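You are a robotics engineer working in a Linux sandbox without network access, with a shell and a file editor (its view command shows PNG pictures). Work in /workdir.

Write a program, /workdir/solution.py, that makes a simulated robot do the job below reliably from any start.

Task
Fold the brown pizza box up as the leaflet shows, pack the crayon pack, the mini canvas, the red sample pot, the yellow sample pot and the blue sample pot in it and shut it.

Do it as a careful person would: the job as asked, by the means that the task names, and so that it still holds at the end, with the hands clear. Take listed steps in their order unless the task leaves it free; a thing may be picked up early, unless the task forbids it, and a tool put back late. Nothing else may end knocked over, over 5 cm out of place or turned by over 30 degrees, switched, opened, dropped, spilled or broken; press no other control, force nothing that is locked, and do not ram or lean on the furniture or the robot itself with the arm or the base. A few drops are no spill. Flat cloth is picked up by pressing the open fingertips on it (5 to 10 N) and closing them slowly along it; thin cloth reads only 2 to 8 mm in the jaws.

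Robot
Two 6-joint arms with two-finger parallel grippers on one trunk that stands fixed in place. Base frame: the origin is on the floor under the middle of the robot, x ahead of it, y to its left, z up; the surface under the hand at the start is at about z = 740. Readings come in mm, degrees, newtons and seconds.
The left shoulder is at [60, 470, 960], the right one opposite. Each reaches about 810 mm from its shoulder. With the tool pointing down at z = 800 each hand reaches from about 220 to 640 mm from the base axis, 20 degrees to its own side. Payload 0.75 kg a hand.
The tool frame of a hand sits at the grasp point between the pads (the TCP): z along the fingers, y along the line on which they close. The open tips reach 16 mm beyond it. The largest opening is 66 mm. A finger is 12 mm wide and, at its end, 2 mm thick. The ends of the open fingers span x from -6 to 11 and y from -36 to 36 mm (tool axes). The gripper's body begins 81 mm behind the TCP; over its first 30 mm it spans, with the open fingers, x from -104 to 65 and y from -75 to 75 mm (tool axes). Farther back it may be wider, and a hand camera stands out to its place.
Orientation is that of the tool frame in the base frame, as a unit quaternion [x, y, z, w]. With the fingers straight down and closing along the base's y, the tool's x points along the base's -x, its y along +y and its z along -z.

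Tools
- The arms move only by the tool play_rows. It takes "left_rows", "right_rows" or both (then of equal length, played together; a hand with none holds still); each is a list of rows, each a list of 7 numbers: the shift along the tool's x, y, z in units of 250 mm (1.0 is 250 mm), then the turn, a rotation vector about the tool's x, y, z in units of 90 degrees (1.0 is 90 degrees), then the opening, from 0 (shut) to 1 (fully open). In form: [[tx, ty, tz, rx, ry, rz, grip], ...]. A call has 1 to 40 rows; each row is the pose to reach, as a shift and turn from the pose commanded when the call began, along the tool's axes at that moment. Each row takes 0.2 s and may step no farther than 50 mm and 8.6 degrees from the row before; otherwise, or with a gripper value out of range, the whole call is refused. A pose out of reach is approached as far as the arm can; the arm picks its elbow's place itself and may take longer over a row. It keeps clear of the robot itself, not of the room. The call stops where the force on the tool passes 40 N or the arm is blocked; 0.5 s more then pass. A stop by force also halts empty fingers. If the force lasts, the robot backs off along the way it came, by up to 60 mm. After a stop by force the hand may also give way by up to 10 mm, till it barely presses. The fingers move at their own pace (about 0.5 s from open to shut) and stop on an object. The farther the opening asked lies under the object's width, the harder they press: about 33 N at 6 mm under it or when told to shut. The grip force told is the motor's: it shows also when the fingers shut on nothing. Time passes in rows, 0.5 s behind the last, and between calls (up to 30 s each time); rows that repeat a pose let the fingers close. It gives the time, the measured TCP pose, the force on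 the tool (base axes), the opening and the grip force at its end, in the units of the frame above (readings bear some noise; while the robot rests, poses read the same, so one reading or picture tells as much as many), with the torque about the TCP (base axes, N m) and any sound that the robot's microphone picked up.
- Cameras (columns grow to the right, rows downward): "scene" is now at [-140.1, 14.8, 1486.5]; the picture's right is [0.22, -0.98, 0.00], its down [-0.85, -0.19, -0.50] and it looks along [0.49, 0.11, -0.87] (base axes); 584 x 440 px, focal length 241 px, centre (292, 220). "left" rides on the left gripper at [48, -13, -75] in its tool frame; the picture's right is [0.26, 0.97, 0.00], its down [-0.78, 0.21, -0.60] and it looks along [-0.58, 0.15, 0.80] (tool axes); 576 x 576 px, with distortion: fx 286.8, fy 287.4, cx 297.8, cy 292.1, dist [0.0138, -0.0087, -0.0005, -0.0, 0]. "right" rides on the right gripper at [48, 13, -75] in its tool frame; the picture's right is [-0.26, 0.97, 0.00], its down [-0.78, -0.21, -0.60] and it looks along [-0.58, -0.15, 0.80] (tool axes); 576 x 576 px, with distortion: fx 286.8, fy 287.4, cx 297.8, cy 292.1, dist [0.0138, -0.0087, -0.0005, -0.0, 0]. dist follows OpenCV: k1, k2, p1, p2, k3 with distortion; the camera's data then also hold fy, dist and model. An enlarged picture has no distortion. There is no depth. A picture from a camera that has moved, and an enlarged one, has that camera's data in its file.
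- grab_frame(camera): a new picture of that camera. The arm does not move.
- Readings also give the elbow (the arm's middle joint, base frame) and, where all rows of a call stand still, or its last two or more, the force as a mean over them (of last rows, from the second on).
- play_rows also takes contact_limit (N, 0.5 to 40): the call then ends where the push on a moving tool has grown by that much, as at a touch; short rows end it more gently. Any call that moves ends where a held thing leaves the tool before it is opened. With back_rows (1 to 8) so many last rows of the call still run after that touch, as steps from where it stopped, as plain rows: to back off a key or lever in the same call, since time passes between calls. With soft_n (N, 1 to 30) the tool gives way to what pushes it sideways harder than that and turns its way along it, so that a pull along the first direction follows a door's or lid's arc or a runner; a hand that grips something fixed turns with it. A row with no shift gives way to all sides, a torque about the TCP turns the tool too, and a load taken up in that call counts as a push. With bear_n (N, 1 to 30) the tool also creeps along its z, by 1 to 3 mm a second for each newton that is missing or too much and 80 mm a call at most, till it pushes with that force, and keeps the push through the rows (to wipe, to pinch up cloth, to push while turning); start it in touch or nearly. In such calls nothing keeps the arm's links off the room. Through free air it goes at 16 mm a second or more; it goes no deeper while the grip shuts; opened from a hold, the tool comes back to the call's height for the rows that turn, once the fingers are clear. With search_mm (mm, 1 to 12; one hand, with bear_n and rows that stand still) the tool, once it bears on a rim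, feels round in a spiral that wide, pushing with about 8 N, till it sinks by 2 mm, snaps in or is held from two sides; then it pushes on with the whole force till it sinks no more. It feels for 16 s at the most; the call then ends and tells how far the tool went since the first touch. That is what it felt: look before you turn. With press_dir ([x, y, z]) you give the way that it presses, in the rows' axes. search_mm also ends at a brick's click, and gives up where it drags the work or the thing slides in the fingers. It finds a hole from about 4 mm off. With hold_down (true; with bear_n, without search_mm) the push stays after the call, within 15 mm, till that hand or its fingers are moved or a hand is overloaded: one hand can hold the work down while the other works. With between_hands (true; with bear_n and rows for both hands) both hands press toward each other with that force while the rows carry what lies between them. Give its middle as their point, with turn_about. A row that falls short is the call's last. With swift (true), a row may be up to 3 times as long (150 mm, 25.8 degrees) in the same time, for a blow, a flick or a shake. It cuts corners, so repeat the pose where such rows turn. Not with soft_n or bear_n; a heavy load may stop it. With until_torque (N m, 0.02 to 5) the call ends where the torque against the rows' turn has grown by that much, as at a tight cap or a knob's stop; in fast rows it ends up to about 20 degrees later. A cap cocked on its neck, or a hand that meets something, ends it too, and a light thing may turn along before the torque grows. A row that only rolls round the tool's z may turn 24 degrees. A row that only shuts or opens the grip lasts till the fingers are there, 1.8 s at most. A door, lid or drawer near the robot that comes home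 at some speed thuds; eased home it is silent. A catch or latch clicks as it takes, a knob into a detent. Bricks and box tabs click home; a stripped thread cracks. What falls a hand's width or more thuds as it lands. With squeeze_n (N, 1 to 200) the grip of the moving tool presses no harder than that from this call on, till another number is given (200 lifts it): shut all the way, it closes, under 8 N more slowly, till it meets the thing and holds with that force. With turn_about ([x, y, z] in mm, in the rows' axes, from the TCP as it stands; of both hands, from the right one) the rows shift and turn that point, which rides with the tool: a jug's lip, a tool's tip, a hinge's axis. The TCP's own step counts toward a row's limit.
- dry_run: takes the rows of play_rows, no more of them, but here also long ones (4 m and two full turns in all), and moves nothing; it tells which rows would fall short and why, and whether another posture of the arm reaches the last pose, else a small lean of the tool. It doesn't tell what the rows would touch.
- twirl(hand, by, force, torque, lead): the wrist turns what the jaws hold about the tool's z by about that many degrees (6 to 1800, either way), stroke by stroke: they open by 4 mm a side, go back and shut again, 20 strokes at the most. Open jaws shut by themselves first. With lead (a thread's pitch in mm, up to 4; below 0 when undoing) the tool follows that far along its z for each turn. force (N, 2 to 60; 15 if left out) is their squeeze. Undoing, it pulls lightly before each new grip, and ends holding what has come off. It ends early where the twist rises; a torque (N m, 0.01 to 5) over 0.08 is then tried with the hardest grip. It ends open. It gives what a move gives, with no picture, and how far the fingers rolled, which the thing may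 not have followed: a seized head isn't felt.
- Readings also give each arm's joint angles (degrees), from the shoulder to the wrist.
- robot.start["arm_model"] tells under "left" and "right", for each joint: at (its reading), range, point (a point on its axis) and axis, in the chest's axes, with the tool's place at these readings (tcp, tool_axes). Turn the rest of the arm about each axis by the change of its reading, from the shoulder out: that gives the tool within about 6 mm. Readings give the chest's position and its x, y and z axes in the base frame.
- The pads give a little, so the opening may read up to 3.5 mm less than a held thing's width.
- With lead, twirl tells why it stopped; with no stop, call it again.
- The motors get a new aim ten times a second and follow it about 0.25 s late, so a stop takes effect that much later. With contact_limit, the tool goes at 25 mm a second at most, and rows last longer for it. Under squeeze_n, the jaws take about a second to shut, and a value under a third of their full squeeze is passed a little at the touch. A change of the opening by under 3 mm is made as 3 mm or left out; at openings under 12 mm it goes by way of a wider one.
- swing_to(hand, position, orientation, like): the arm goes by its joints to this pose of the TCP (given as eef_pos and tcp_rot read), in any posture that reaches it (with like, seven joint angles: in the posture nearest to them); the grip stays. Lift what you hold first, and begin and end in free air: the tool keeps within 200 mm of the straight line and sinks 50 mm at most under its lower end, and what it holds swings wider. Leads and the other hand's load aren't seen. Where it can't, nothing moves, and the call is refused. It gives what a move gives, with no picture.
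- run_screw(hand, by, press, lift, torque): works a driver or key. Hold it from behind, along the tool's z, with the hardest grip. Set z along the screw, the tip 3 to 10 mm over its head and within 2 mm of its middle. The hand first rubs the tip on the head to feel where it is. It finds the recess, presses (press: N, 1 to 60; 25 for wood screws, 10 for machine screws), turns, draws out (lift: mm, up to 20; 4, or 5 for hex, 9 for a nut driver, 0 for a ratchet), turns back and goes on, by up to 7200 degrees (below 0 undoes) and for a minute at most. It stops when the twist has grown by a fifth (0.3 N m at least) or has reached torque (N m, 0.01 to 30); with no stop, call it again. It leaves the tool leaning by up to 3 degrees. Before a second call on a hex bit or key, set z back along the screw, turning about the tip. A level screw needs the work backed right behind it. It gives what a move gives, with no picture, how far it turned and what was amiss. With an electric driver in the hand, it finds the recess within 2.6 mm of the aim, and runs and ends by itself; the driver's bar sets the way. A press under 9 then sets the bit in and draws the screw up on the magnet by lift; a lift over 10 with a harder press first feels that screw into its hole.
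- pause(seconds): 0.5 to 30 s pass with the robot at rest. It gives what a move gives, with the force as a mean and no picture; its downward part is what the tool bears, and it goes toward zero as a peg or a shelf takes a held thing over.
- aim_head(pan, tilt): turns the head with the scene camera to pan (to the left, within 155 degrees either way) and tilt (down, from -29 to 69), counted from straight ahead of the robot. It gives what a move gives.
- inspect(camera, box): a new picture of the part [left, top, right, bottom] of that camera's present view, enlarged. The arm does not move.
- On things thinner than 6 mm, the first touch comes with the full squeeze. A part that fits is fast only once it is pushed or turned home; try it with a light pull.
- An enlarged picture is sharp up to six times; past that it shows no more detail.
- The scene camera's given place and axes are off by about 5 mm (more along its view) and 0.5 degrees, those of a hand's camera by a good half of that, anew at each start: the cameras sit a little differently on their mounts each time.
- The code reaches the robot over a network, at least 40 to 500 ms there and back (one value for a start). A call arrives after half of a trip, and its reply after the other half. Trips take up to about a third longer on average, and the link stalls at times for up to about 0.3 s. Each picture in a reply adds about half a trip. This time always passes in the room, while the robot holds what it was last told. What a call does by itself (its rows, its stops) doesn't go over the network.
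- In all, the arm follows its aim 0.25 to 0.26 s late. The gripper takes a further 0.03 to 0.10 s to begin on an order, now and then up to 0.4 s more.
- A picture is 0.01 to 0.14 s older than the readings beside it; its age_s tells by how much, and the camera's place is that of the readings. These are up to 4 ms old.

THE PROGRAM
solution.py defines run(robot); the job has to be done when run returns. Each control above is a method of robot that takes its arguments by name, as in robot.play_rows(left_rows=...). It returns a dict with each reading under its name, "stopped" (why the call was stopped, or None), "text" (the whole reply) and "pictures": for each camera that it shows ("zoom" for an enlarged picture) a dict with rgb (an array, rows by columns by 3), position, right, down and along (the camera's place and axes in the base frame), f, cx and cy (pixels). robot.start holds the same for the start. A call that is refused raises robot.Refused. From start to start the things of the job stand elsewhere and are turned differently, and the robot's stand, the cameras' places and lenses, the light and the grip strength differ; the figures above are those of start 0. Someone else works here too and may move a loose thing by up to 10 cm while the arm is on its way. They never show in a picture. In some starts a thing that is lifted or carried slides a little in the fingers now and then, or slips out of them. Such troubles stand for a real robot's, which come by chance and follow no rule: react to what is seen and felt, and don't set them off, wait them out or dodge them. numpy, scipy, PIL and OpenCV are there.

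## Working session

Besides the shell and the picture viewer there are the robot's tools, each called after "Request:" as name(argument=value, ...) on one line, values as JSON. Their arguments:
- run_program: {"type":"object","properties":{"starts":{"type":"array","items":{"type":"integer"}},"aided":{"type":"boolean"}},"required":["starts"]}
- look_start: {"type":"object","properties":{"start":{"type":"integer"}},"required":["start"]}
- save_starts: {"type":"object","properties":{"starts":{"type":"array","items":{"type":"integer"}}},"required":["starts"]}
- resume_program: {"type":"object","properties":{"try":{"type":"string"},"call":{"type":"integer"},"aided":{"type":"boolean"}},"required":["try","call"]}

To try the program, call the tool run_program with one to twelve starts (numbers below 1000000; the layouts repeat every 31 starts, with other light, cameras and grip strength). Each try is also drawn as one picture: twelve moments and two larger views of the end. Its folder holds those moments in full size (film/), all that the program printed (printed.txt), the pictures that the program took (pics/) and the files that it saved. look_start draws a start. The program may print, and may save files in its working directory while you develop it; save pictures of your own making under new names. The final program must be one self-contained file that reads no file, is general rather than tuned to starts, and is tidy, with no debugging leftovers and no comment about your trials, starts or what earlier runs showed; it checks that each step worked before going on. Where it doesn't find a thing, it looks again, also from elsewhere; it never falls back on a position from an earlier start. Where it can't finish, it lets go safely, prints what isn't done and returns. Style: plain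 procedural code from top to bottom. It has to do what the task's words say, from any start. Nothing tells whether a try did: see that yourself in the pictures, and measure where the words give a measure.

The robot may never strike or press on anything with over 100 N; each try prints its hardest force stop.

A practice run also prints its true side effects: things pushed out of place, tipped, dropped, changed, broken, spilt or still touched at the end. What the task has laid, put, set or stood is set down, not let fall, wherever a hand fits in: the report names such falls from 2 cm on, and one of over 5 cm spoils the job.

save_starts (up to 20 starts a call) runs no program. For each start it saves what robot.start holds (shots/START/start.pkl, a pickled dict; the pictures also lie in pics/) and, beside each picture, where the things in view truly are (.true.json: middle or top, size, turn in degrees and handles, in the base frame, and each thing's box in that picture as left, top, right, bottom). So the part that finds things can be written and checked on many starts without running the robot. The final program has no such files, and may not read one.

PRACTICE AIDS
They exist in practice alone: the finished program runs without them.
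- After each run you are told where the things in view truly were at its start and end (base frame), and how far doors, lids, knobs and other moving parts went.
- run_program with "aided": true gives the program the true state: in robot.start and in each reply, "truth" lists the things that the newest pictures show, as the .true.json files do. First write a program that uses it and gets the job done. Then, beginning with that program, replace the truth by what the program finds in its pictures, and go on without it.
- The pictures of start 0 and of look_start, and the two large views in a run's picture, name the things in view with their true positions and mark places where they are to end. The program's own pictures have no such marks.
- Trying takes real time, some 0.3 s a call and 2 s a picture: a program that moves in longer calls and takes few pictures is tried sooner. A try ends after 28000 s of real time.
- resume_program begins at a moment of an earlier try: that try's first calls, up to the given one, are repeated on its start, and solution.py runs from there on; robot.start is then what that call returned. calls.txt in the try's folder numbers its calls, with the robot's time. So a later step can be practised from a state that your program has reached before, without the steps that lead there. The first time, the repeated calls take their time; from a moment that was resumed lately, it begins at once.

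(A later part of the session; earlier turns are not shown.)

Request:
run_program(starts=[251,252,253,254,255,256,257,258,259,260,261,262])

```text
start 251: the program ran to its end; ended at 1379 s after 587 calls; force stops 0; side effects: none; picture: runs/141_start251/film.png
truly, at the start (base frame, mm): brown pizza box middle [381.0, 171.0, 741.0], turned 9.0 degrees; crayon pack middle [404.0, -132.0, 748.0], turned -93.0 degrees; brown pizza box inside top [381.0, 172.0, 742.0], turned 9.0 degrees; mini canvas middle [262.0, -110.0, 748.0], turned 91.0 degrees; red sample pot middle [404.0, -192.0, 749.0], turned -1.0 degrees; yellow sample pot middle [517.0, -152.0, 749.0], turned -113.0 degrees; blue sample pot middle [529.0, -8.0, 749.0], turned -5.0 degrees; brown pizza box inner wall middle [410.0, -3.0, 741.0], turned to -0.0 degrees (shut 90.0, open 0.0); brown pizza box wall top middle [405.0, 24.0, 741.0], turned to -0.0 degrees (shut 90.0, open 0.0); brown pizza box left side middle [265.0, 152.0, 741.0], turned to 0.0 degrees (shut 90.0, open 0.0); brown pizza box left front ear middle [286.0, 32.0, 741.0], turned to -0.0 degrees (shut 90.0, open 0.0); brown pizza box front wall middle [401.0, 52.0, 741.0], turned to -0.0 degrees (shut 90.0, open 0.0); brown pizza box left back ear middle [246.0, 271.0, 741.0], turned to 0.0 degrees (shut 90.0, open 0.0); brown pizza box back wall middle [361.0, 290.0, 741.0], turned to -0.0 degrees (shut 90.0, open 0.0); brown pizza box right front ear middle [516.0, 70.0, 741.0], turned to -0.0 degrees (shut 90.0, open 0.0); brown pizza box right side middle [497.0, 190.0, 741.0], turned to 0.0 degrees (shut 90.0, open 0.0)
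truly, at the end (base frame, mm): brown pizza box middle [391.0, -51.0, 741.0], turned 0.0 degrees; crayon pack middle [364.0, -82.0, 750.0], turned -91.0 degrees; mini canvas middle [354.0, -12.0, 750.0], turned 89.0 degrees; red sample pot middle [441.0, -94.0, 751.0], turned -91.0 degrees; yellow sample pot middle [444.0, -43.0, 751.0], turned -99.0 degrees; blue sample pot middle [421.0, -3.0, 751.0], turned 39.0 degrees; brown pizza box wall top middle [390.0, -143.0, 793.0], turned to 89.9 degrees (shut 90.0, open 0.0); brown pizza box left front ear middle [328.0, -143.0, 767.0], turned to 89.6 degrees (shut 90.0, open 0.0); brown pizza box front wall middle [390.0, -146.0, 767.0], turned to 89.5 degrees (shut 90.0, open 0.0); brown pizza box inner wall middle [390.0, -141.0, 767.0], turned to 89.4 degrees (shut 90.0, open 0.0); brown pizza box lid flap middle [390.0, -138.0, 765.0], turned to 87.7 degrees (shut 90.0, open 0.0); brown pizza box right front ear middle [452.0, -144.0, 767.0], turned to 89.6 degrees (shut 90.0, open 0.0)
truly, parts that move: brown pizza box inner wall turns from 90 (shut) to 0 (open) degrees: -0 at the start, -0 to 105.7 on the way, 89.4 at the end; brown pizza box wall top turns from 90 (shut) to 0 (open) degrees: -0 at the start, -0 to 102.2 on the way, 89.9 at the end; brown pizza box left side turns from 90 (shut) to 0 (open) degrees: 0 at the start, 0 to 150.9 on the way, 89.5 at the end; brown pizza box left front ear turns from 90 (shut) to 0 (open) degrees: -0 at the start, -30.8 to 155.4 on the way, 89.6 at the end; brown pizza box front wall turns from 90 (shut) to 0 (open) degrees: -0 at the start, -0 to 91 on the way, 89.5 at the end; brown pizza box left back ear turns from 90 (shut) to 0 (open) degrees: 0 at the start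, -30.7 to 155.7 on the way, 89.6 at the end; brown pizza box back wall turns from 90 (shut) to 0 (open) degrees: -0 at the start, -0.2 to 90.5 on the way, 89.5 at the end; brown pizza box right front ear turns from 90 (shut) to 0 (open) degrees: -0 at the start, -27.2 to 153.9 on the way, 89.6 at the end
The box is folded, packed and shut.

start 252: the program ran to its end; ended at 1408 s after 635 calls; force stops 0; side effects: none; picture: runs/141_start252/film.png
truly, at the start (base frame, mm): brown pizza box middle [376.0, 114.0, 741.0], turned -10.0 degrees; crayon pack middle [544.0, -188.0, 748.0], turned -71.0 degrees; brown pizza box inside top [376.0, 115.0, 742.0], turned -10.0 degrees; mini canvas middle [254.0, -206.0, 748.0], turned 119.0 degrees; red sample pot middle [398.0, -209.0, 749.0], turned 78.0 degrees; yellow sample pot middle [680.0, -183.0, 749.0], turned 135.0 degrees; blue sample pot middle [554.0, -91.0, 749.0], turned -137.0 degrees; brown pizza box left side middle [260.0, 133.0, 741.0], turned to 0.0 degrees (shut 90.0, open 0.0); brown pizza box left front ear middle [241.0, 13.0, 741.0], turned to -0.0 degrees (shut 90.0, open 0.0); brown pizza box front wall middle [356.0, -5.0, 741.0], turned to -0.0 degrees (shut 90.0, open 0.0); brown pizza box wall top middle [351.0, -33.0, 741.0], turned to -0.0 degrees (shut 90.0, open 0.0); brown pizza box inner wall middle [346.0, -61.0, 741.0], turned to -0.0 degrees (shut 90.0, open 0.0); brown pizza box left back ear middle [281.0, 251.0, 741.0], turned to 0.0 degrees (shut 90.0, open 0.0); brown pizza box back wall middle [396.0, 233.0, 741.0], turned to -0.0 degrees (shut 90.0, open 0.0); brown pizza box right side middle [491.0, 94.0, 741.0], turned to 0.0 degrees (shut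 90.0, open 0.0); brown pizza box right front ear middle [471.0, -25.0, 741.0], turned to -0.0 degrees (shut 90.0, open 0.0)
truly, at the end (base frame, mm): brown pizza box wall top middle [364.0, -141.0, 793.0], turned to 90.6 degrees (shut 90.0, open 0.0); brown pizza box front wall middle [364.0, -144.0, 767.0], turned to 89.5 degrees (shut 90.0, open 0.0); brown pizza box inner wall middle [364.0, -139.0, 767.0], turned to 88.6 degrees (shut 90.0, open 0.0); brown pizza box lid flap middle [365.0, -135.0, 765.0], turned to 85.8 degrees (shut 90.0, open 0.0)
truly, parts that move: brown pizza box left side turns from 90 (shut) to 0 (open) degrees: 0 at the start, 0 to 150.8 on the way, 89.7 at the end; brown pizza box left front ear turns from 90 (shut) to 0 (open) degrees: -0 at the start, -30.6 to 154.6 on the way, 89.6 at the end; brown pizza box front wall turns from 90 (shut) to 0 (open) degrees: -0 at the start, -0 to 90.8 on the way, 89.5 at the end; brown pizza box wall top turns from 90 (shut) to 0 (open) degrees: -0 at the start, -0 to 102.3 on the way, 90.6 at the end; brown pizza box inner wall turns from 90 (shut) to 0 (open) degrees: -0 at the start, -0 to 106.9 on the way, 88.6 at the end; brown pizza box left back ear turns from 90 (shut) to 0 (open) degrees: 0 at the start, -30.5 to 153.7 on the way, 89.5 at the end; brown pizza box back wall turns from 90 (shut) to 0 (open) degrees: -0 at the start, -0.2 to 90.5 on the way, 87.8 at the end; brown pizza box right side turns from 90 (shut) to 0 (open) degrees: 0 at the start, 0 to 150.5 on the way, 89.5 at the end
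The box is folded, packed and shut.

start 253: the program ran to its end; ended at 1314 s after 578 calls; force stops 0; side effects: none; picture: runs/141_start253/film.png
truly, at the start (base frame, mm): brown pizza box middle [304.0, 65.0, 741.0], turned 5.0 degrees; crayon pack middle [632.0, -126.0, 748.0], turned -135.0 degrees; brown pizza box inside top [304.0, 66.0, 742.0], turned 5.0 degrees; mini canvas middle [334.0, -164.0, 749.0], turned 35.0 degrees; red sample pot middle [471.0, -211.0, 749.0], turned -159.0 degrees; yellow sample pot middle [509.0, -146.0, 749.0], turned 15.0 degrees; blue sample pot middle [569.0, -238.0, 749.0], turned -107.0 degrees; brown pizza box right side middle [420.0, 76.0, 741.0], turned to 0.0 degrees (shut 90.0, open 0.0); brown pizza box back wall middle [292.0, 185.0, 741.0], turned to -0.0 degrees (shut 90.0, open 0.0); brown pizza box right back ear middle [409.0, 196.0, 741.0], turned to 0.0 degrees (shut 90.0, open 0.0); brown pizza box front wall middle [315.0, -55.0, 741.0], turned to -0.0 degrees (shut 90.0, open 0.0); brown pizza box right front ear middle [431.0, -45.0, 741.0], turned to -0.0 degrees (shut 90.0, open 0.0); brown pizza box wall top middle [318.0, -83.0, 741.0], turned to -0.0 degrees (shut 90.0, open 0.0); brown pizza box left back ear middle [176.0, 173.0, 741.0], turned to 0.0 degrees (shut 90.0, open 0.0); box leaflet middle [620.0, 171.0, 873.0], turned -94.0 degrees; brown pizza box inner wall middle [320.0, -111.0, 741.0], turned to -0.0 degrees (shut 90.0, open 0.0)
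truly, at the end (base frame, mm): brown pizza box wall top middle [362.0, -141.0, 793.0], turned to 90.8 degrees (shut 90.0, open 0.0); brown pizza box front wall middle [361.0, -144.0, 767.0], turned to 89.5 degrees (shut 90.0, open 0.0); brown pizza box inner wall middle [362.0, -138.0, 767.0], turned to 88.4 degrees (shut 90.0, open 0.0); brown pizza box lid flap middle [362.0, -136.0, 765.0], turned to 87.6 degrees (shut 90.0, open 0.0)
truly, parts that move: brown pizza box right side turns from 90 (shut) to 0 (open) degrees: 0 at the start, 0 to 149.9 on the way, 89.4 at the end; brown pizza box back wall turns from 90 (shut) to 0 (open) degrees: -0 at the start, -0.2 to 90.5 on the way, 89.4 at the end; brown pizza box right back ear turns from 90 (shut) to 0 (open) degrees: 0 at the start, -27.7 to 155.7 on the way, 89.6 at the end; brown pizza box front wall turns from 90 (shut) to 0 (open) degrees: -0 at the start, -0 to 90.6 on the way, 89.5 at the end; brown pizza box right front ear turns from 90 (shut) to 0 (open) degrees: -0 at the start, -27.7 to 155.4 on the way, 89.6 at the end; brown pizza box wall top turns from 90 (shut) to 0 (open) degrees: -0 at the start, -0 to 102.3 on the way, 90.8 at the end; brown pizza box left back ear turns from 90 (shut) to 0 (open) degrees: 0 at the start, -33.3 to 155.1 on the way, 90 at the end; brown pizza box inner wall turns from 90 (shut) to 0 (open) degrees: -0 at the start, -0 to 107.6 on the way, 88.4 at the end
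The box is folded, packed and shut.

start 254: the program ran to its end; ended at 1274 s after 601 calls; force stops 0; side effects: none; picture: runs/141_start254/film.png
truly, at the start (base frame, mm): brown pizza box middle [326.0, 185.0, 741.0], turned 16.0 degrees; crayon pack middle [372.0, -111.0, 748.0], turned -163.0 degrees; brown pizza box inside top [326.0, 186.0, 742.0], turned 16.0 degrees; mini canvas middle [264.0, -134.0, 748.0], turned -96.0 degrees; red sample pot middle [470.0, -132.0, 749.0], turned 112.0 degrees; yellow sample pot middle [479.0, -55.0, 749.0], turned 118.0 degrees; blue sample pot middle [604.0, -63.0, 749.0], turned 13.0 degrees; brown pizza box front wall middle [361.0, 69.0, 741.0], turned to -0.0 degrees (shut 90.0, open 0.0); brown pizza box wall top middle [369.0, 42.0, 741.0], turned to -0.0 degrees (shut 90.0, open 0.0); brown pizza box inner wall middle [376.0, 15.0, 741.0], turned to -0.0 degrees (shut 90.0, open 0.0); brown pizza box left front ear middle [249.0, 35.0, 741.0], turned to -0.0 degrees (shut 90.0, open 0.0); brown pizza box right front ear middle [473.0, 102.0, 741.0], turned to -0.0 degrees (shut 90.0, open 0.0); brown pizza box left side middle [214.0, 152.0, 741.0], turned to 0.0 degrees (shut 90.0, open 0.0); brown pizza box right side middle [439.0, 218.0, 741.0], turned to 0.0 degrees (shut 90.0, open 0.0); brown pizza box back wall middle [292.0, 301.0, 741.0], turned to -0.0 degrees (shut 90.0, open 0.0); brown pizza box left back ear middle [180.0, 267.0, 741.0], turned to 0.0 degrees (shut 90.0, open 0.0)
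truly, at the end (base frame, mm): brown pizza box wall top middle [337.0, -128.0, 793.0], turned to 89.1 degrees (shut 90.0, open 0.0); brown pizza box front wall middle [337.0, -131.0, 767.0], turned to 89.5 degrees (shut 90.0, open 0.0); brown pizza box inner wall middle [337.0, -125.0, 767.0], turned to 90.1 degrees (shut 90.0, open 0.0); brown pizza box left front ear middle [275.0, -122.0, 767.0], turned to 89.6 degrees (shut 90.0, open 0.0); brown pizza box lid flap middle [338.0, -122.0, 765.0], turned to 86.1 degrees (shut 90.0, open 0.0)
truly, parts that move: brown pizza box front wall turns from 90 (shut) to 0 (open) degrees: -0 at the start, -0 to 91 on the way, 89.5 at the end; brown pizza box wall top turns from 90 (shut) to 0 (open) degrees: -0 at the start, -0 to 102.4 on the way, 89.1 at the end; brown pizza box inner wall turns from 90 (shut) to 0 (open) degrees: -0 at the start, -0 to 106.9 on the way, 90.1 at the end; brown pizza box left front ear turns from 90 (shut) to 0 (open) degrees: -0 at the start, -27.6 to 155.1 on the way, 89.6 at the end; brown pizza box right front ear turns from 90 (shut) to 0 (open) degrees: -0 at the start, -28.4 to 155.6 on the way, 89.6 at the end; brown pizza box left side turns from 90 (shut) to 0 (open) degrees: 0 at the start, 0 to 149 on the way, 89.2 at the end; brown pizza box right side turns from 90 (shut) to 0 (open) degrees: 0 at the start, 0 to 150.5 on the way, 89.4 at the end; brown pizza box back wall turns from 90 (shut) to 0 (open) degrees: -0 at the start, -0.2 to 90.5 on the way, 88 at the end
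The box is folded, packed and shut.

start 255: the program ran to its end; ended at 1260 s after 587 calls; force stops 2, the hardest at 40 N; side effects: none; picture: runs/141_start255/film.png
truly, at the start (base frame, mm): brown pizza box middle [375.0, 156.0, 741.0], turned -6.0 degrees; crayon pack middle [362.0, -166.0, 748.0], turned -77.0 degrees; brown pizza box inside top [375.0, 157.0, 742.0], turned -6.0 degrees; mini canvas middle [265.0, -83.0, 748.0], turned -94.0 degrees; red sample pot middle [491.0, -172.0, 749.0], turned -158.0 degrees; yellow sample pot middle [544.0, -90.0, 749.0], turned 87.0 degrees; blue sample pot middle [632.0, -77.0, 749.0], turned 112.0 degrees; brown pizza box left side middle [259.0, 167.0, 741.0], turned to 0.0 degrees (shut 90.0, open 0.0); brown pizza box front wall middle [363.0, 36.0, 741.0], turned to -0.0 degrees (shut 90.0, open 0.0); brown pizza box left front ear middle [247.0, 46.0, 741.0], turned to -0.0 degrees (shut 90.0, open 0.0); brown pizza box wall top middle [360.0, 7.0, 741.0], turned to -0.0 degrees (shut 90.0, open 0.0); brown pizza box inner wall middle [358.0, -21.0, 741.0], turned to -0.0 degrees (shut 90.0, open 0.0); brown pizza box back wall middle [387.0, 276.0, 741.0], turned to -0.0 degrees (shut 90.0, open 0.0); brown pizza box right side middle [492.0, 144.0, 741.0], turned to 0.0 degrees (shut 90.0, open 0.0); brown pizza box left back ear middle [271.0, 287.0, 741.0], turned to 0.0 degrees (shut 90.0, open 0.0); brown pizza box right front ear middle [479.0, 23.0, 741.0], turned to -0.0 degrees (shut 90.0, open 0.0)
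truly, at the end (base frame, mm): brown pizza box middle [374.0, -49.0, 741.0], turned -4.0 degrees; crayon pack middle [355.0, -73.0, 750.0], turned -94.0 degrees; brown pizza box inside top [374.0, -47.0, 742.0], turned -4.0 degrees; mini canvas middle [344.0, -7.0, 750.0], turned 86.0 degrees; red sample pot middle [424.0, -96.0, 751.0], turned -144.0 degrees; yellow sample pot middle [427.0, -45.0, 751.0], turned 41.0 degrees; blue sample pot middle [408.0, 2.0, 751.0], turned 97.0 degrees; brown pizza box wall top middle [368.0, -141.0, 793.0], turned to 90.4 degrees (shut 90.0, open 0.0); brown pizza box front wall middle [368.0, -143.0, 767.0], turned to 89.5 degrees (shut 90.0, open 0.0); brown pizza box inner wall middle [368.0, -138.0, 767.0], turned to 88.8 degrees (shut 90.0, open 0.0); brown pizza box lid flap middle [368.0, -135.0, 765.0], turned to 86.9 degrees (shut 90.0, open 0.0)
truly, parts that move: brown pizza box left side turns from 90 (shut) to 0 (open) degrees: 0 at the start, 0 to 151 on the way, 89.5 at the end; brown pizza box front wall turns from 90 (shut) to 0 (open) degrees: -0 at the start, -0 to 90.8 on the way, 89.5 at the end; brown pizza box left front ear turns from 90 (shut) to 0 (open) degrees: -0 at the start, -31.2 to 154.7 on the way, 89.6 at the end; brown pizza box wall top turns from 90 (shut) to 0 (open) degrees: -0 at the start, -0.1 to 102.6 on the way, 90.4 at the end; brown pizza box inner wall turns from 90 (shut) to 0 (open) degrees: -0 at the start, -0 to 105.7 on the way, 88.8 at the end; brown pizza box back wall turns from 90 (shut) to 0 (open) degrees: -0 at the start, -0.2 to 90.5 on the way, 88.8 at the end; brown pizza box right side turns from 90 (shut) to 0 (open) degrees: 0 at the start, 0 to 148.7 on the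 way, 89.4 at the end; brown pizza box left back ear turns from 90 (shut) to 0 (open) degrees: 0 at the start, -31.1 to 154.5 on the way, 89.5 at the end
The box is folded, packed and shut.

start 256: the program ran to its end; ended at 1225 s after 552 calls; force stops 0; side effects: none; picture: runs/141_start256/film.png
truly, at the start (base frame, mm): brown pizza box middle [457.0, 23.0, 741.0], turned 2.0 degrees; crayon pack middle [439.0, -214.0, 748.0], turned -81.0 degrees; brown pizza box inside top [457.0, 24.0, 742.0], turned 2.0 degrees; mini canvas middle [305.0, -258.0, 748.0], turned -26.0 degrees; red sample pot middle [602.0, -188.0, 749.0], turned -29.0 degrees; yellow sample pot middle [395.0, -309.0, 749.0], turned 169.0 degrees; blue sample pot middle [328.0, -157.0, 749.0], turned 162.0 degrees; brown pizza box left side middle [340.0, 19.0, 741.0], turned to 0.0 degrees (shut 90.0, open 0.0); brown pizza box left back ear middle [337.0, 139.0, 741.0], turned to 0.0 degrees (shut 90.0, open 0.0); brown pizza box back wall middle [453.0, 143.0, 741.0], turned to -0.0 degrees (shut 90.0, open 0.0); brown pizza box left front ear middle [343.0, -102.0, 741.0], turned to -0.0 degrees (shut 90.0, open 0.0); brown pizza box left lid wing middle [342.0, 261.0, 741.0], turned to 0.0 degrees (shut 90.0, open 0.0); brown pizza box front wall middle [460.0, -98.0, 741.0], turned to -0.0 degrees (shut 90.0, open 0.0); brown pizza box lid middle [450.0, 260.0, 741.0], turned to 0.0 degrees (shut 90.0, open 0.0); brown pizza box wall top middle [461.0, -126.0, 741.0], turned to -0.0 degrees (shut 90.0, open 0.0); brown pizza box right side middle [574.0, 26.0, 741.0], turned to 0.0 degrees (shut 90.0, open 0.0)
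truly, at the end (base frame, mm): brown pizza box middle [393.0, -55.0, 741.0], turned -5.0 degrees; brown pizza box wall top middle [386.0, -148.0, 793.0], turned to 89.5 degrees (shut 90.0, open 0.0); brown pizza box front wall middle [386.0, -150.0, 767.0], turned to 89.5 degrees (shut 90.0, open 0.0); brown pizza box inner wall middle [386.0, -145.0, 767.0], turned to 89.7 degrees (shut 90.0, open 0.0); brown pizza box lid flap middle [386.0, -142.0, 765.0], turned to 87.6 degrees (shut 90.0, open 0.0)
truly, parts that move: brown pizza box left side turns from 90 (shut) to 0 (open) degrees: 0 at the start, 0 to 153.7 on the way, 89.8 at the end; brown pizza box left back ear turns from 90 (shut) to 0 (open) degrees: 0 at the start, -43.3 to 154.3 on the way, 89.6 at the end; brown pizza box back wall turns from 90 (shut) to 0 (open) degrees: -0 at the start, -0.2 to 90.5 on the way, 89.4 at the end; brown pizza box left front ear turns from 90 (shut) to 0 (open) degrees: -0 at the start, -43.4 to 154.5 on the way, 89.6 at the end; brown pizza box left lid wing turns from 90 (shut) to 0 (open) degrees: 0 at the start, 0 to 166.3 on the way, 89.8 at the end; brown pizza box front wall turns from 90 (shut) to 0 (open) degrees: -0 at the start, -0 to 91.5 on the way, 89.5 at the end; brown pizza box lid turns from 90 (shut) to 0 (open) degrees: 0 at the start, -1.9 to 92.6 on the way, 92.6 at the end; brown pizza box wall top turns from 90 (shut) to 0 (open) degrees: -0 at the start, -0 to 102.4 on the way, 89.5 at the end
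The box is folded, packed and shut.

start 257: the program ran to its end; ended at 2522 s after 1029 calls; force stops 0; side effects: none; picture: runs/141_start257/film.png
truly, at the start (base frame, mm): brown pizza box middle [481.0, 172.0, 741.0], turned 4.0 degrees; crayon pack middle [304.0, -52.0, 748.0], turned 90.0 degrees; brown pizza box inside top [481.0, 173.0, 742.0], turned 4.0 degrees; mini canvas middle [454.0, -162.0, 748.0], turned 81.0 degrees; red sample pot middle [601.0, -128.0, 749.0], turned -94.0 degrees; yellow sample pot middle [326.0, -130.0, 749.0], turned -138.0 degrees; blue sample pot middle [541.0, -113.0, 749.0], turned -134.0 degrees; brown pizza box left front ear middle [373.0, 43.0, 741.0], turned to -0.0 degrees (shut 90.0, open 0.0); brown pizza box left side middle [365.0, 164.0, 741.0], turned to 0.0 degrees (shut 90.0, open 0.0); brown pizza box front wall middle [490.0, 52.0, 741.0], turned to -0.0 degrees (shut 90.0, open 0.0); brown pizza box wall top middle [492.0, 23.0, 741.0], turned to -0.0 degrees (shut 90.0, open 0.0); brown pizza box inner wall middle [494.0, -5.0, 741.0], turned to -0.0 degrees (shut 90.0, open 0.0); brown pizza box left back ear middle [356.0, 283.0, 741.0], turned to 0.0 degrees (shut 90.0, open 0.0); brown pizza box back wall middle [473.0, 292.0, 741.0], turned to -0.0 degrees (shut 90.0, open 0.0); brown pizza box right front ear middle [606.0, 59.0, 741.0], turned to -0.0 degrees (shut 90.0, open 0.0); brown pizza box right side middle [598.0, 180.0, 741.0], turned to 0.0 degrees (shut 90.0, open 0.0)
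truly, at the end (base frame, mm): brown pizza box middle [389.0, -55.0, 741.0], turned -8.0 degrees; crayon pack middle [357.0, -86.0, 750.0], turned 82.0 degrees; brown pizza box inside top [390.0, -54.0, 742.0], turned -8.0 degrees; mini canvas middle [373.0, -19.0, 750.0], turned 81.0 degrees; red sample pot middle [434.0, -104.0, 751.0], turned -109.0 degrees; yellow sample pot middle [443.0, -54.0, 751.0], turned 147.0 degrees; blue sample pot middle [495.0, -192.0, 749.0], turned -17.0 degrees; brown pizza box right front ear middle [437.0, -156.0, 767.0], turned to 89.6 degrees (shut 90.0, open 0.0); brown pizza box wall top middle [376.0, -147.0, 793.0], turned to 89.8 degrees (shut 90.0, open 0.0); brown pizza box right side middle [480.0, -68.0, 767.0], turned to 89.3 degrees (shut 90.0, open 0.0); brown pizza box front wall middle [376.0, -149.0, 767.0], turned to 89.5 degrees (shut 90.0, open 0.0); brown pizza box inner wall middle [376.0, -144.0, 767.0], turned to 89.4 degrees (shut 90.0, open 0.0); brown pizza box right back ear middle [466.0, 27.0, 767.0], turned to 90.2 degrees (shut 90.0, open 0.0); brown pizza box left side middle [299.0, -42.0, 767.0], turned to 89.2 degrees (shut 90.0, open 0.0); brown pizza box back wall middle [407.0, 62.0, 753.0], turned to 26.4 degrees (shut 90.0, open 0.0); brown pizza box right lid wing middle [506.0, 149.0, 823.0], turned to 96.2 degrees (shut 90.0, open 0.0)
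truly, parts that move: brown pizza box left front ear turns from 90 (shut) to 0 (open) degrees: -0 at the start, -28.7 to 155.9 on the way, 89.6 at the end; brown pizza box left side turns from 90 (shut) to 0 (open) degrees: 0 at the start, 0 to 150.4 on the way, 89.2 at the end; brown pizza box front wall turns from 90 (shut) to 0 (open) degrees: -0 at the start, -0 to 90.7 on the way, 89.5 at the end; brown pizza box wall top turns from 90 (shut) to 0 (open) degrees: -0 at the start, -0.1 to 102.5 on the way, 89.8 at the end; brown pizza box inner wall turns from 90 (shut) to 0 (open) degrees: -0 at the start, -0 to 106.6 on the way, 89.4 at the end; brown pizza box left back ear turns from 90 (shut) to 0 (open) degrees: 0 at the start, -28.6 to 154.8 on the way, 91.2 at the end; brown pizza box back wall turns from 90 (shut) to 0 (open) degrees: -0 at the start, -0.2 to 26.6 on the way, 26.4 at the end; brown pizza box right front ear turns from 90 (shut) to 0 (open) degrees: -0 at the start, -33.4 to 155.1 on the way, 89.6 at the end
Stopped: not all things are packed. Steps not done: pack, lid.

start 258: the program ran to its end; ended at 1294 s after 521 calls; force stops 0; side effects: none; picture: runs/141_start258/film.png
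truly, at the start (base frame, mm): brown pizza box middle [375.0, 29.0, 741.0], turned 10.0 degrees; crayon pack middle [380.0, -280.0, 748.0], turned 127.0 degrees; brown pizza box inside top [375.0, 30.0, 742.0], turned 10.0 degrees; mini canvas middle [258.0, -254.0, 748.0], turned 27.0 degrees; red sample pot middle [595.0, -252.0, 749.0], turned 168.0 degrees; yellow sample pot middle [503.0, -207.0, 749.0], turned 92.0 degrees; blue sample pot middle [487.0, -301.0, 749.0], turned -124.0 degrees; brown pizza box left side middle [260.0, 8.0, 741.0], turned to 0.0 degrees (shut 90.0, open 0.0); brown pizza box left front ear middle [281.0, -111.0, 741.0], turned to -0.0 degrees (shut 90.0, open 0.0); brown pizza box front wall middle [396.0, -90.0, 741.0], turned to -0.0 degrees (shut 90.0, open 0.0); brown pizza box left back ear middle [240.0, 127.0, 741.0], turned to 0.0 degrees (shut 90.0, open 0.0); brown pizza box wall top middle [401.0, -118.0, 741.0], turned to -0.0 degrees (shut 90.0, open 0.0); brown pizza box back wall middle [355.0, 147.0, 741.0], turned to -0.0 degrees (shut 90.0, open 0.0); brown pizza box inner wall middle [406.0, -146.0, 741.0], turned to -0.0 degrees (shut 90.0, open 0.0); brown pizza box right side middle [491.0, 49.0, 741.0], turned to 0.0 degrees (shut 90.0, open 0.0); brown pizza box right front ear middle [511.0, -71.0, 741.0], turned to -0.0 degrees (shut 90.0, open 0.0)
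truly, at the end (base frame, mm): brown pizza box wall top middle [387.0, -135.0, 793.0], turned to 90.2 degrees (shut 90.0, open 0.0); brown pizza box left front ear middle [325.0, -136.0, 767.0], turned to 89.6 degrees (shut 90.0, open 0.0); brown pizza box front wall middle [387.0, -137.0, 767.0], turned to 89.5 degrees (shut 90.0, open 0.0); brown pizza box inner wall middle [387.0, -132.0, 767.0], turned to 89.0 degrees (shut 90.0, open 0.0); brown pizza box lid flap middle [387.0, -130.0, 765.0], turned to 87.9 degrees (shut 90.0, open 0.0)
truly, parts that move: brown pizza box left side turns from 90 (shut) to 0 (open) degrees: 0 at the start, 0 to 151.6 on the way, 89.7 at the end; brown pizza box left front ear turns from 90 (shut) to 0 (open) degrees: -0 at the start, -34 to 156.2 on the way, 89.6 at the end; brown pizza box front wall turns from 90 (shut) to 0 (open) degrees: -0 at the start, -0 to 90.6 on the way, 89.5 at the end; brown pizza box left back ear turns from 90 (shut) to 0 (open) degrees: 0 at the start, -33.9 to 156 on the way, 90.1 at the end; brown pizza box wall top turns from 90 (shut) to 0 (open) degrees: -0 at the start, -0 to 102.4 on the way, 90.2 at the end; brown pizza box back wall turns from 90 (shut) to 0 (open) degrees: -0 at the start, -0.2 to 90.5 on the way, 89.6 at the end; brown pizza box inner wall turns from 90 (shut) to 0 (open) degrees: -0 at the start, -0 to 106.8 on the way, 89 at the end; brown pizza box right side turns from 90 (shut) to 0 (open) degrees: 0 at the start, 0 to 148.4 on the way, 89.2 at the end
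The box is folded, packed and shut.

start 259: the program ran to its end; ended at 1512 s after 614 calls; force stops 0; side effects: none; picture: runs/141_start259/film.png
truly, at the start (base frame, mm): brown pizza box middle [300.0, 1.0, 741.0], turned -10.0 degrees; crayon pack middle [667.0, -168.0, 748.0], turned 68.0 degrees; brown pizza box inside top [300.0, 2.0, 742.0], turned -10.0 degrees; mini canvas middle [333.0, -280.0, 748.0], turned -79.0 degrees; red sample pot middle [315.0, -168.0, 751.0], turned 174.0 degrees; yellow sample pot middle [517.0, -102.0, 749.0], turned 90.0 degrees; blue sample pot middle [465.0, -207.0, 749.0], turned -10.0 degrees; brown pizza box right side middle [415.0, -20.0, 741.0], turned to 0.0 degrees (shut 90.0, open 0.0); brown pizza box back wall middle [322.0, 119.0, 741.0], turned to -0.0 degrees (shut 90.0, open 0.0); brown pizza box right back ear middle [436.0, 98.0, 741.0], turned to 0.0 degrees (shut 90.0, open 0.0); brown pizza box front wall middle [279.0, -118.0, 741.0], turned to -0.0 degrees (shut 90.0, open 0.0); brown pizza box right front ear middle [393.0, -140.0, 741.0], turned to 0.0 degrees (shut 90.0, open 0.0); brown pizza box wall top middle [274.0, -146.0, 741.0], turned to 0.0 degrees (shut 90.0, open 0.0); brown pizza box left back ear middle [207.0, 139.0, 741.0], turned to 0.0 degrees (shut 90.0, open 0.0); brown pizza box inner wall middle [269.0, -174.0, 741.0], turned to 0.0 degrees (shut 90.0, open 0.0); brown pizza box lid middle [343.0, 235.0, 741.0], turned to 0.0 degrees (shut 90.0, open 0.0)
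truly, at the end (base frame, mm): brown pizza box middle [374.0, -47.0, 741.0], turned 0.0 degrees; brown pizza box wall top middle [373.0, -140.0, 793.0], turned to 89.7 degrees (shut 90.0, open 0.0); brown pizza box front wall middle [373.0, -142.0, 767.0], turned to 89.5 degrees (shut 90.0, open 0.0); brown pizza box inner wall middle [373.0, -137.0, 767.0], turned to 89.5 degrees (shut 90.0, open 0.0); brown pizza box lid flap middle [373.0, -133.0, 765.0], turned to 86.0 degrees (shut 90.0, open 0.0)
truly, parts that move: brown pizza box right side turns from 90 (shut) to 0 (open) degrees: 0 at the start, 0 to 150.8 on the way, 89.6 at the end; brown pizza box back wall turns from 90 (shut) to 0 (open) degrees: -0 at the start, -0.2 to 90.5 on the way, 88 at the end; brown pizza box right back ear turns from 90 (shut) to 0 (open) degrees: 0 at the start, -29.9 to 155 on the way, 89.5 at the end; brown pizza box front wall turns from 90 (shut) to 0 (open) degrees: -0 at the start, -0 to 90.6 on the way, 89.5 at the end; brown pizza box right front ear turns from 90 (shut) to 0 (open) degrees: 0 at the start, -30 to 157.1 on the way, 89.6 at the end; brown pizza box wall top turns from 90 (shut) to 0 (open) degrees: 0 at the start, 0 to 102.5 on the way, 89.7 at the end; brown pizza box left back ear turns from 90 (shut) to 0 (open) degrees: 0 at the start, -27.7 to 154.9 on the way, 89.5 at the end; brown pizza box inner wall turns from 90 (shut) to 0 (open) degrees: 0 at the start, 0 to 107.1 on the way, 89.5 at the end
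The box is folded, packed and shut.

start 260: the program ran to its end; ended at 1264 s after 597 calls; force stops 0; side effects: none; picture: runs/141_start260/film.png
truly, at the start (base frame, mm): brown pizza box middle [358.0, 145.0, 741.0], turned -6.0 degrees; crayon pack middle [374.0, -122.0, 748.0], turned -33.0 degrees; brown pizza box inside top [358.0, 146.0, 742.0], turned -6.0 degrees; mini canvas middle [273.0, -142.0, 748.0], turned -172.0 degrees; red sample pot middle [516.0, -117.0, 749.0], turned -3.0 degrees; yellow sample pot middle [545.0, -58.0, 749.0], turned 169.0 degrees; blue sample pot middle [635.0, -87.0, 749.0], turned 155.0 degrees; brown pizza box inner wall middle [340.0, -31.0, 741.0], turned to -0.0 degrees (shut 90.0, open 0.0); brown pizza box left front ear middle [229.0, 36.0, 741.0], turned to -0.0 degrees (shut 90.0, open 0.0); brown pizza box wall top middle [343.0, -4.0, 741.0], turned to -0.0 degrees (shut 90.0, open 0.0); brown pizza box front wall middle [346.0, 25.0, 741.0], turned to -0.0 degrees (shut 90.0, open 0.0); brown pizza box left side middle [242.0, 157.0, 741.0], turned to 0.0 degrees (shut 90.0, open 0.0); brown pizza box right front ear middle [462.0, 12.0, 741.0], turned to -0.0 degrees (shut 90.0, open 0.0); brown pizza box left back ear middle [255.0, 276.0, 741.0], turned to 0.0 degrees (shut 90.0, open 0.0); brown pizza box right side middle [475.0, 132.0, 741.0], turned to 0.0 degrees (shut 90.0, open 0.0); brown pizza box back wall middle [371.0, 265.0, 741.0], turned to -0.0 degrees (shut 90.0, open 0.0)
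truly, at the end (base frame, mm): brown pizza box middle [388.0, -49.0, 741.0], turned -4.0 degrees; brown pizza box wall top middle [382.0, -141.0, 793.0], turned to 89.4 degrees (shut 90.0, open 0.0); brown pizza box front wall middle [382.0, -143.0, 767.0], turned to 89.5 degrees (shut 90.0, open 0.0); brown pizza box inner wall middle [383.0, -138.0, 767.0], turned to 89.8 degrees (shut 90.0, open 0.0); brown pizza box lid flap middle [383.0, -135.0, 765.0], turned to 87.0 degrees (shut 90.0, open 0.0)
truly, parts that move: brown pizza box inner wall turns from 90 (shut) to 0 (open) degrees: -0 at the start, -0 to 106.5 on the way, 89.8 at the end; brown pizza box left front ear turns from 90 (shut) to 0 (open) degrees: -0 at the start, -36.8 to 154.9 on the way, 89.6 at the end; brown pizza box wall top turns from 90 (shut) to 0 (open) degrees: -0 at the start, -0 to 101.7 on the way, 89.4 at the end; brown pizza box front wall turns from 90 (shut) to 0 (open) degrees: -0 at the start, -0 to 90.7 on the way, 89.5 at the end; brown pizza box left side turns from 90 (shut) to 0 (open) degrees: 0 at the start, 0 to 152.2 on the way, 89.7 at the end; brown pizza box right front ear turns from 90 (shut) to 0 (open) degrees: -0 at the start, -30.1 to 155.5 on the way, 89.6 at the end; brown pizza box left back ear turns from 90 (shut) to 0 (open) degrees: 0 at the start, -36.7 to 154.8 on the way, 89.5 at the end; brown pizza box right side turns from 90 (shut) to 0 (open) degrees: 0 at the start, 0 to 150.9 on the way, 89.2 at the end
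The box is folded, packed and shut.

start 261: the program ran to its end; ended at 1289 s after 583 calls; force stops 0; side effects: none; picture: runs/141_start261/film.png
truly, at the start (base frame, mm): brown pizza box middle [319.0, 113.0, 741.0], turned -11.0 degrees; crayon pack middle [452.0, -137.0, 748.0], turned -114.0 degrees; brown pizza box inside top [319.0, 114.0, 742.0], turned -11.0 degrees; mini canvas middle [228.0, -153.0, 748.0], turned -170.0 degrees; red sample pot middle [359.0, -177.0, 749.0], turned 63.0 degrees; yellow sample pot middle [553.0, -248.0, 749.0], turned -142.0 degrees; blue sample pot middle [545.0, -173.0, 749.0], turned -96.0 degrees; brown pizza box inner wall middle [284.0, -61.0, 741.0], turned to -0.0 degrees (shut 90.0, open 0.0); brown pizza box right front ear middle [410.0, -29.0, 741.0], turned to -0.0 degrees (shut 90.0, open 0.0); brown pizza box wall top middle [290.0, -34.0, 741.0], turned to -0.0 degrees (shut 90.0, open 0.0); brown pizza box front wall middle [295.0, -6.0, 741.0], turned to -0.0 degrees (shut 90.0, open 0.0); brown pizza box left front ear middle [180.0, 16.0, 741.0], turned to -0.0 degrees (shut 90.0, open 0.0); brown pizza box left side middle [204.0, 136.0, 741.0], turned to -0.0 degrees (shut 90.0, open 0.0); brown pizza box right side middle [434.0, 90.0, 741.0], turned to 0.0 degrees (shut 90.0, open 0.0); brown pizza box back wall middle [342.0, 231.0, 741.0], turned to -0.0 degrees (shut 90.0, open 0.0); brown pizza box left back ear middle [228.0, 253.0, 741.0], turned to 0.0 degrees (shut 90.0, open 0.0)
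truly, at the end (base frame, mm): brown pizza box middle [362.0, -51.0, 741.0], turned -5.0 degrees; brown pizza box wall top middle [354.0, -143.0, 793.0], turned to 90.7 degrees (shut 90.0, open 0.0); brown pizza box left front ear middle [293.0, -138.0, 767.0], turned to 89.6 degrees (shut 90.0, open 0.0); brown pizza box front wall middle [354.0, -145.0, 767.0], turned to 89.5 degrees (shut 90.0, open 0.0); brown pizza box inner wall middle [355.0, -140.0, 767.0], turned to 88.5 degrees (shut 90.0, open 0.0); brown pizza box lid flap middle [355.0, -138.0, 765.0], turned to 87.4 degrees (shut 90.0, open 0.0)
truly, parts that move: brown pizza box inner wall turns from 90 (shut) to 0 (open) degrees: -0 at the start, -0.1 to 106.9 on the way, 88.5 at the end; brown pizza box right front ear turns from 90 (shut) to 0 (open) degrees: -0 at the start, -32.5 to 153.7 on the way, 89.6 at the end; brown pizza box wall top turns from 90 (shut) to 0 (open) degrees: -0 at the start, -0 to 102.2 on the way, 90.7 at the end; brown pizza box front wall turns from 90 (shut) to 0 (open) degrees: -0 at the start, -0 to 90.9 on the way, 89.5 at the end; brown pizza box left front ear turns from 90 (shut) to 0 (open) degrees: -0 at the start, -31.9 to 154.5 on the way, 89.6 at the end; brown pizza box left side turns from 90 (shut) to 0 (open) degrees: -0 at the start, -0 to 151.1 on the way, 89.5 at the end; brown pizza box right side turns from 90 (shut) to 0 (open) degrees: 0 at the start, 0 to 151.4 on the way, 89.4 at the end; brown pizza box back wall turns from 90 (shut) to 0 (open) degrees: -0 at the start, -0.2 to 90.5 on the way, 89.2 at the end
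The box is folded, packed and shut.

start 262: the program ran to its end; ended at 4247 s after 2446 calls; force stops 0; side effects: none; picture: runs/141_start262/film.png
truly, at the start (base frame, mm): brown pizza box middle [400.0, 37.0, 741.0], turned 28.0 degrees; crayon pack middle [456.0, -271.0, 748.0], turned -80.0 degrees; brown pizza box inside top [400.0, 39.0, 742.0], turned 28.0 degrees; mini canvas middle [311.0, -304.0, 748.0], turned -123.0 degrees; red sample pot middle [675.0, -299.0, 749.0], turned -125.0 degrees; yellow sample pot middle [592.0, -170.0, 749.0], turned 163.0 degrees; blue sample pot middle [393.0, -346.0, 749.0], turned 19.0 degrees; brown pizza box left side middle [296.0, -17.0, 741.0], turned to 0.0 degrees (shut 90.0, open 0.0); brown pizza box back wall middle [344.0, 144.0, 741.0], turned to -0.0 degrees (shut 90.0, open 0.0); brown pizza box left back ear middle [241.0, 89.0, 741.0], turned to 0.0 degrees (shut 90.0, open 0.0); brown pizza box front wall middle [456.0, -69.0, 741.0], turned to -0.0 degrees (shut 90.0, open 0.0); brown pizza box left front ear middle [353.0, -124.0, 741.0], turned to -0.0 degrees (shut 90.0, open 0.0); brown pizza box right side middle [504.0, 92.0, 741.0], turned to 0.0 degrees (shut 90.0, open 0.0); brown pizza box wall top middle [469.0, -95.0, 741.0], turned to -0.0 degrees (shut 90.0, open 0.0); brown pizza box right back ear middle [448.0, 198.0, 741.0], turned to 0.0 degrees (shut 90.0, open 0.0); brown pizza box inner wall middle [482.0, -119.0, 741.0], turned to -0.0 degrees (shut 90.0, open 0.0)
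truly, at the end (base frame, mm): brown pizza box middle [403.0, -31.0, 741.0], turned 0.0 degrees; crayon pack middle [377.0, -66.0, 750.0], turned -89.0 degrees; brown pizza box inside top [403.0, -30.0, 742.0], turned 0.0 degrees; mini canvas middle [369.0, 7.0, 750.0], turned -90.0 degrees; red sample pot middle [675.0, -299.0, 749.0], turned -125.0 degrees; yellow sample pot middle [458.0, -24.0, 751.0], turned 147.0 degrees; blue sample pot middle [435.0, 18.0, 751.0], turned 3.0 degrees; brown pizza box lid flap middle [401.0, 282.0, 856.0], turned to 58.6 degrees (shut 90.0, open 0.0); brown pizza box wall top middle [404.0, -124.0, 793.0], turned to 89.8 degrees (shut 90.0, open 0.0); brown pizza box left lid wing middle [314.0, 190.0, 819.0], turned to 90.0 degrees (shut 90.0, open 0.0); brown pizza box front wall middle [404.0, -126.0, 767.0], turned to 89.5 degrees (shut 90.0, open 0.0); brown pizza box inner wall middle [404.0, -121.0, 767.0], turned to 89.4 degrees (shut 90.0, open 0.0); brown pizza box lid middle [402.0, 195.0, 799.0], turned to -2.2 degrees (shut 90.0, open 0.0)
truly, parts that move: brown pizza box left side turns from 90 (shut) to 0 (open) degrees: 0 at the start, 0 to 149.1 on the way, 89.2 at the end; brown pizza box back wall turns from 90 (shut) to 0 (open) degrees: -0 at the start, -0.2 to 27.8 on the way, 25.1 at the end; brown pizza box left back ear turns from 90 (shut) to 0 (open) degrees: 0 at the start, -27.6 to 154.5 on the way, 88.8 at the end; brown pizza box front wall turns from 90 (shut) to 0 (open) degrees: -0 at the start, -0 to 90.6 on the way, 89.5 at the end; brown pizza box left front ear turns from 90 (shut) to 0 (open) degrees: -0 at the start, -27.7 to 154.6 on the way, 89.6 at the end; brown pizza box right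 side turns from 90 (shut) to 0 (open) degrees: 0 at the start, 0 to 149.1 on the way, 89.2 at the end; brown pizza box wall top turns from 90 (shut) to 0 (open) degrees: -0 at the start, -0 to 102.2 on the way, 89.8 at the end; brown pizza box right back ear turns from 90 (shut) to 0 (open) degrees: 0 at the start, -27.4 to 154.7 on the way, 88.6 at the end
Stopped: not all things are packed (the red sample pot cannot be found). Steps not done: pack, lid.
```

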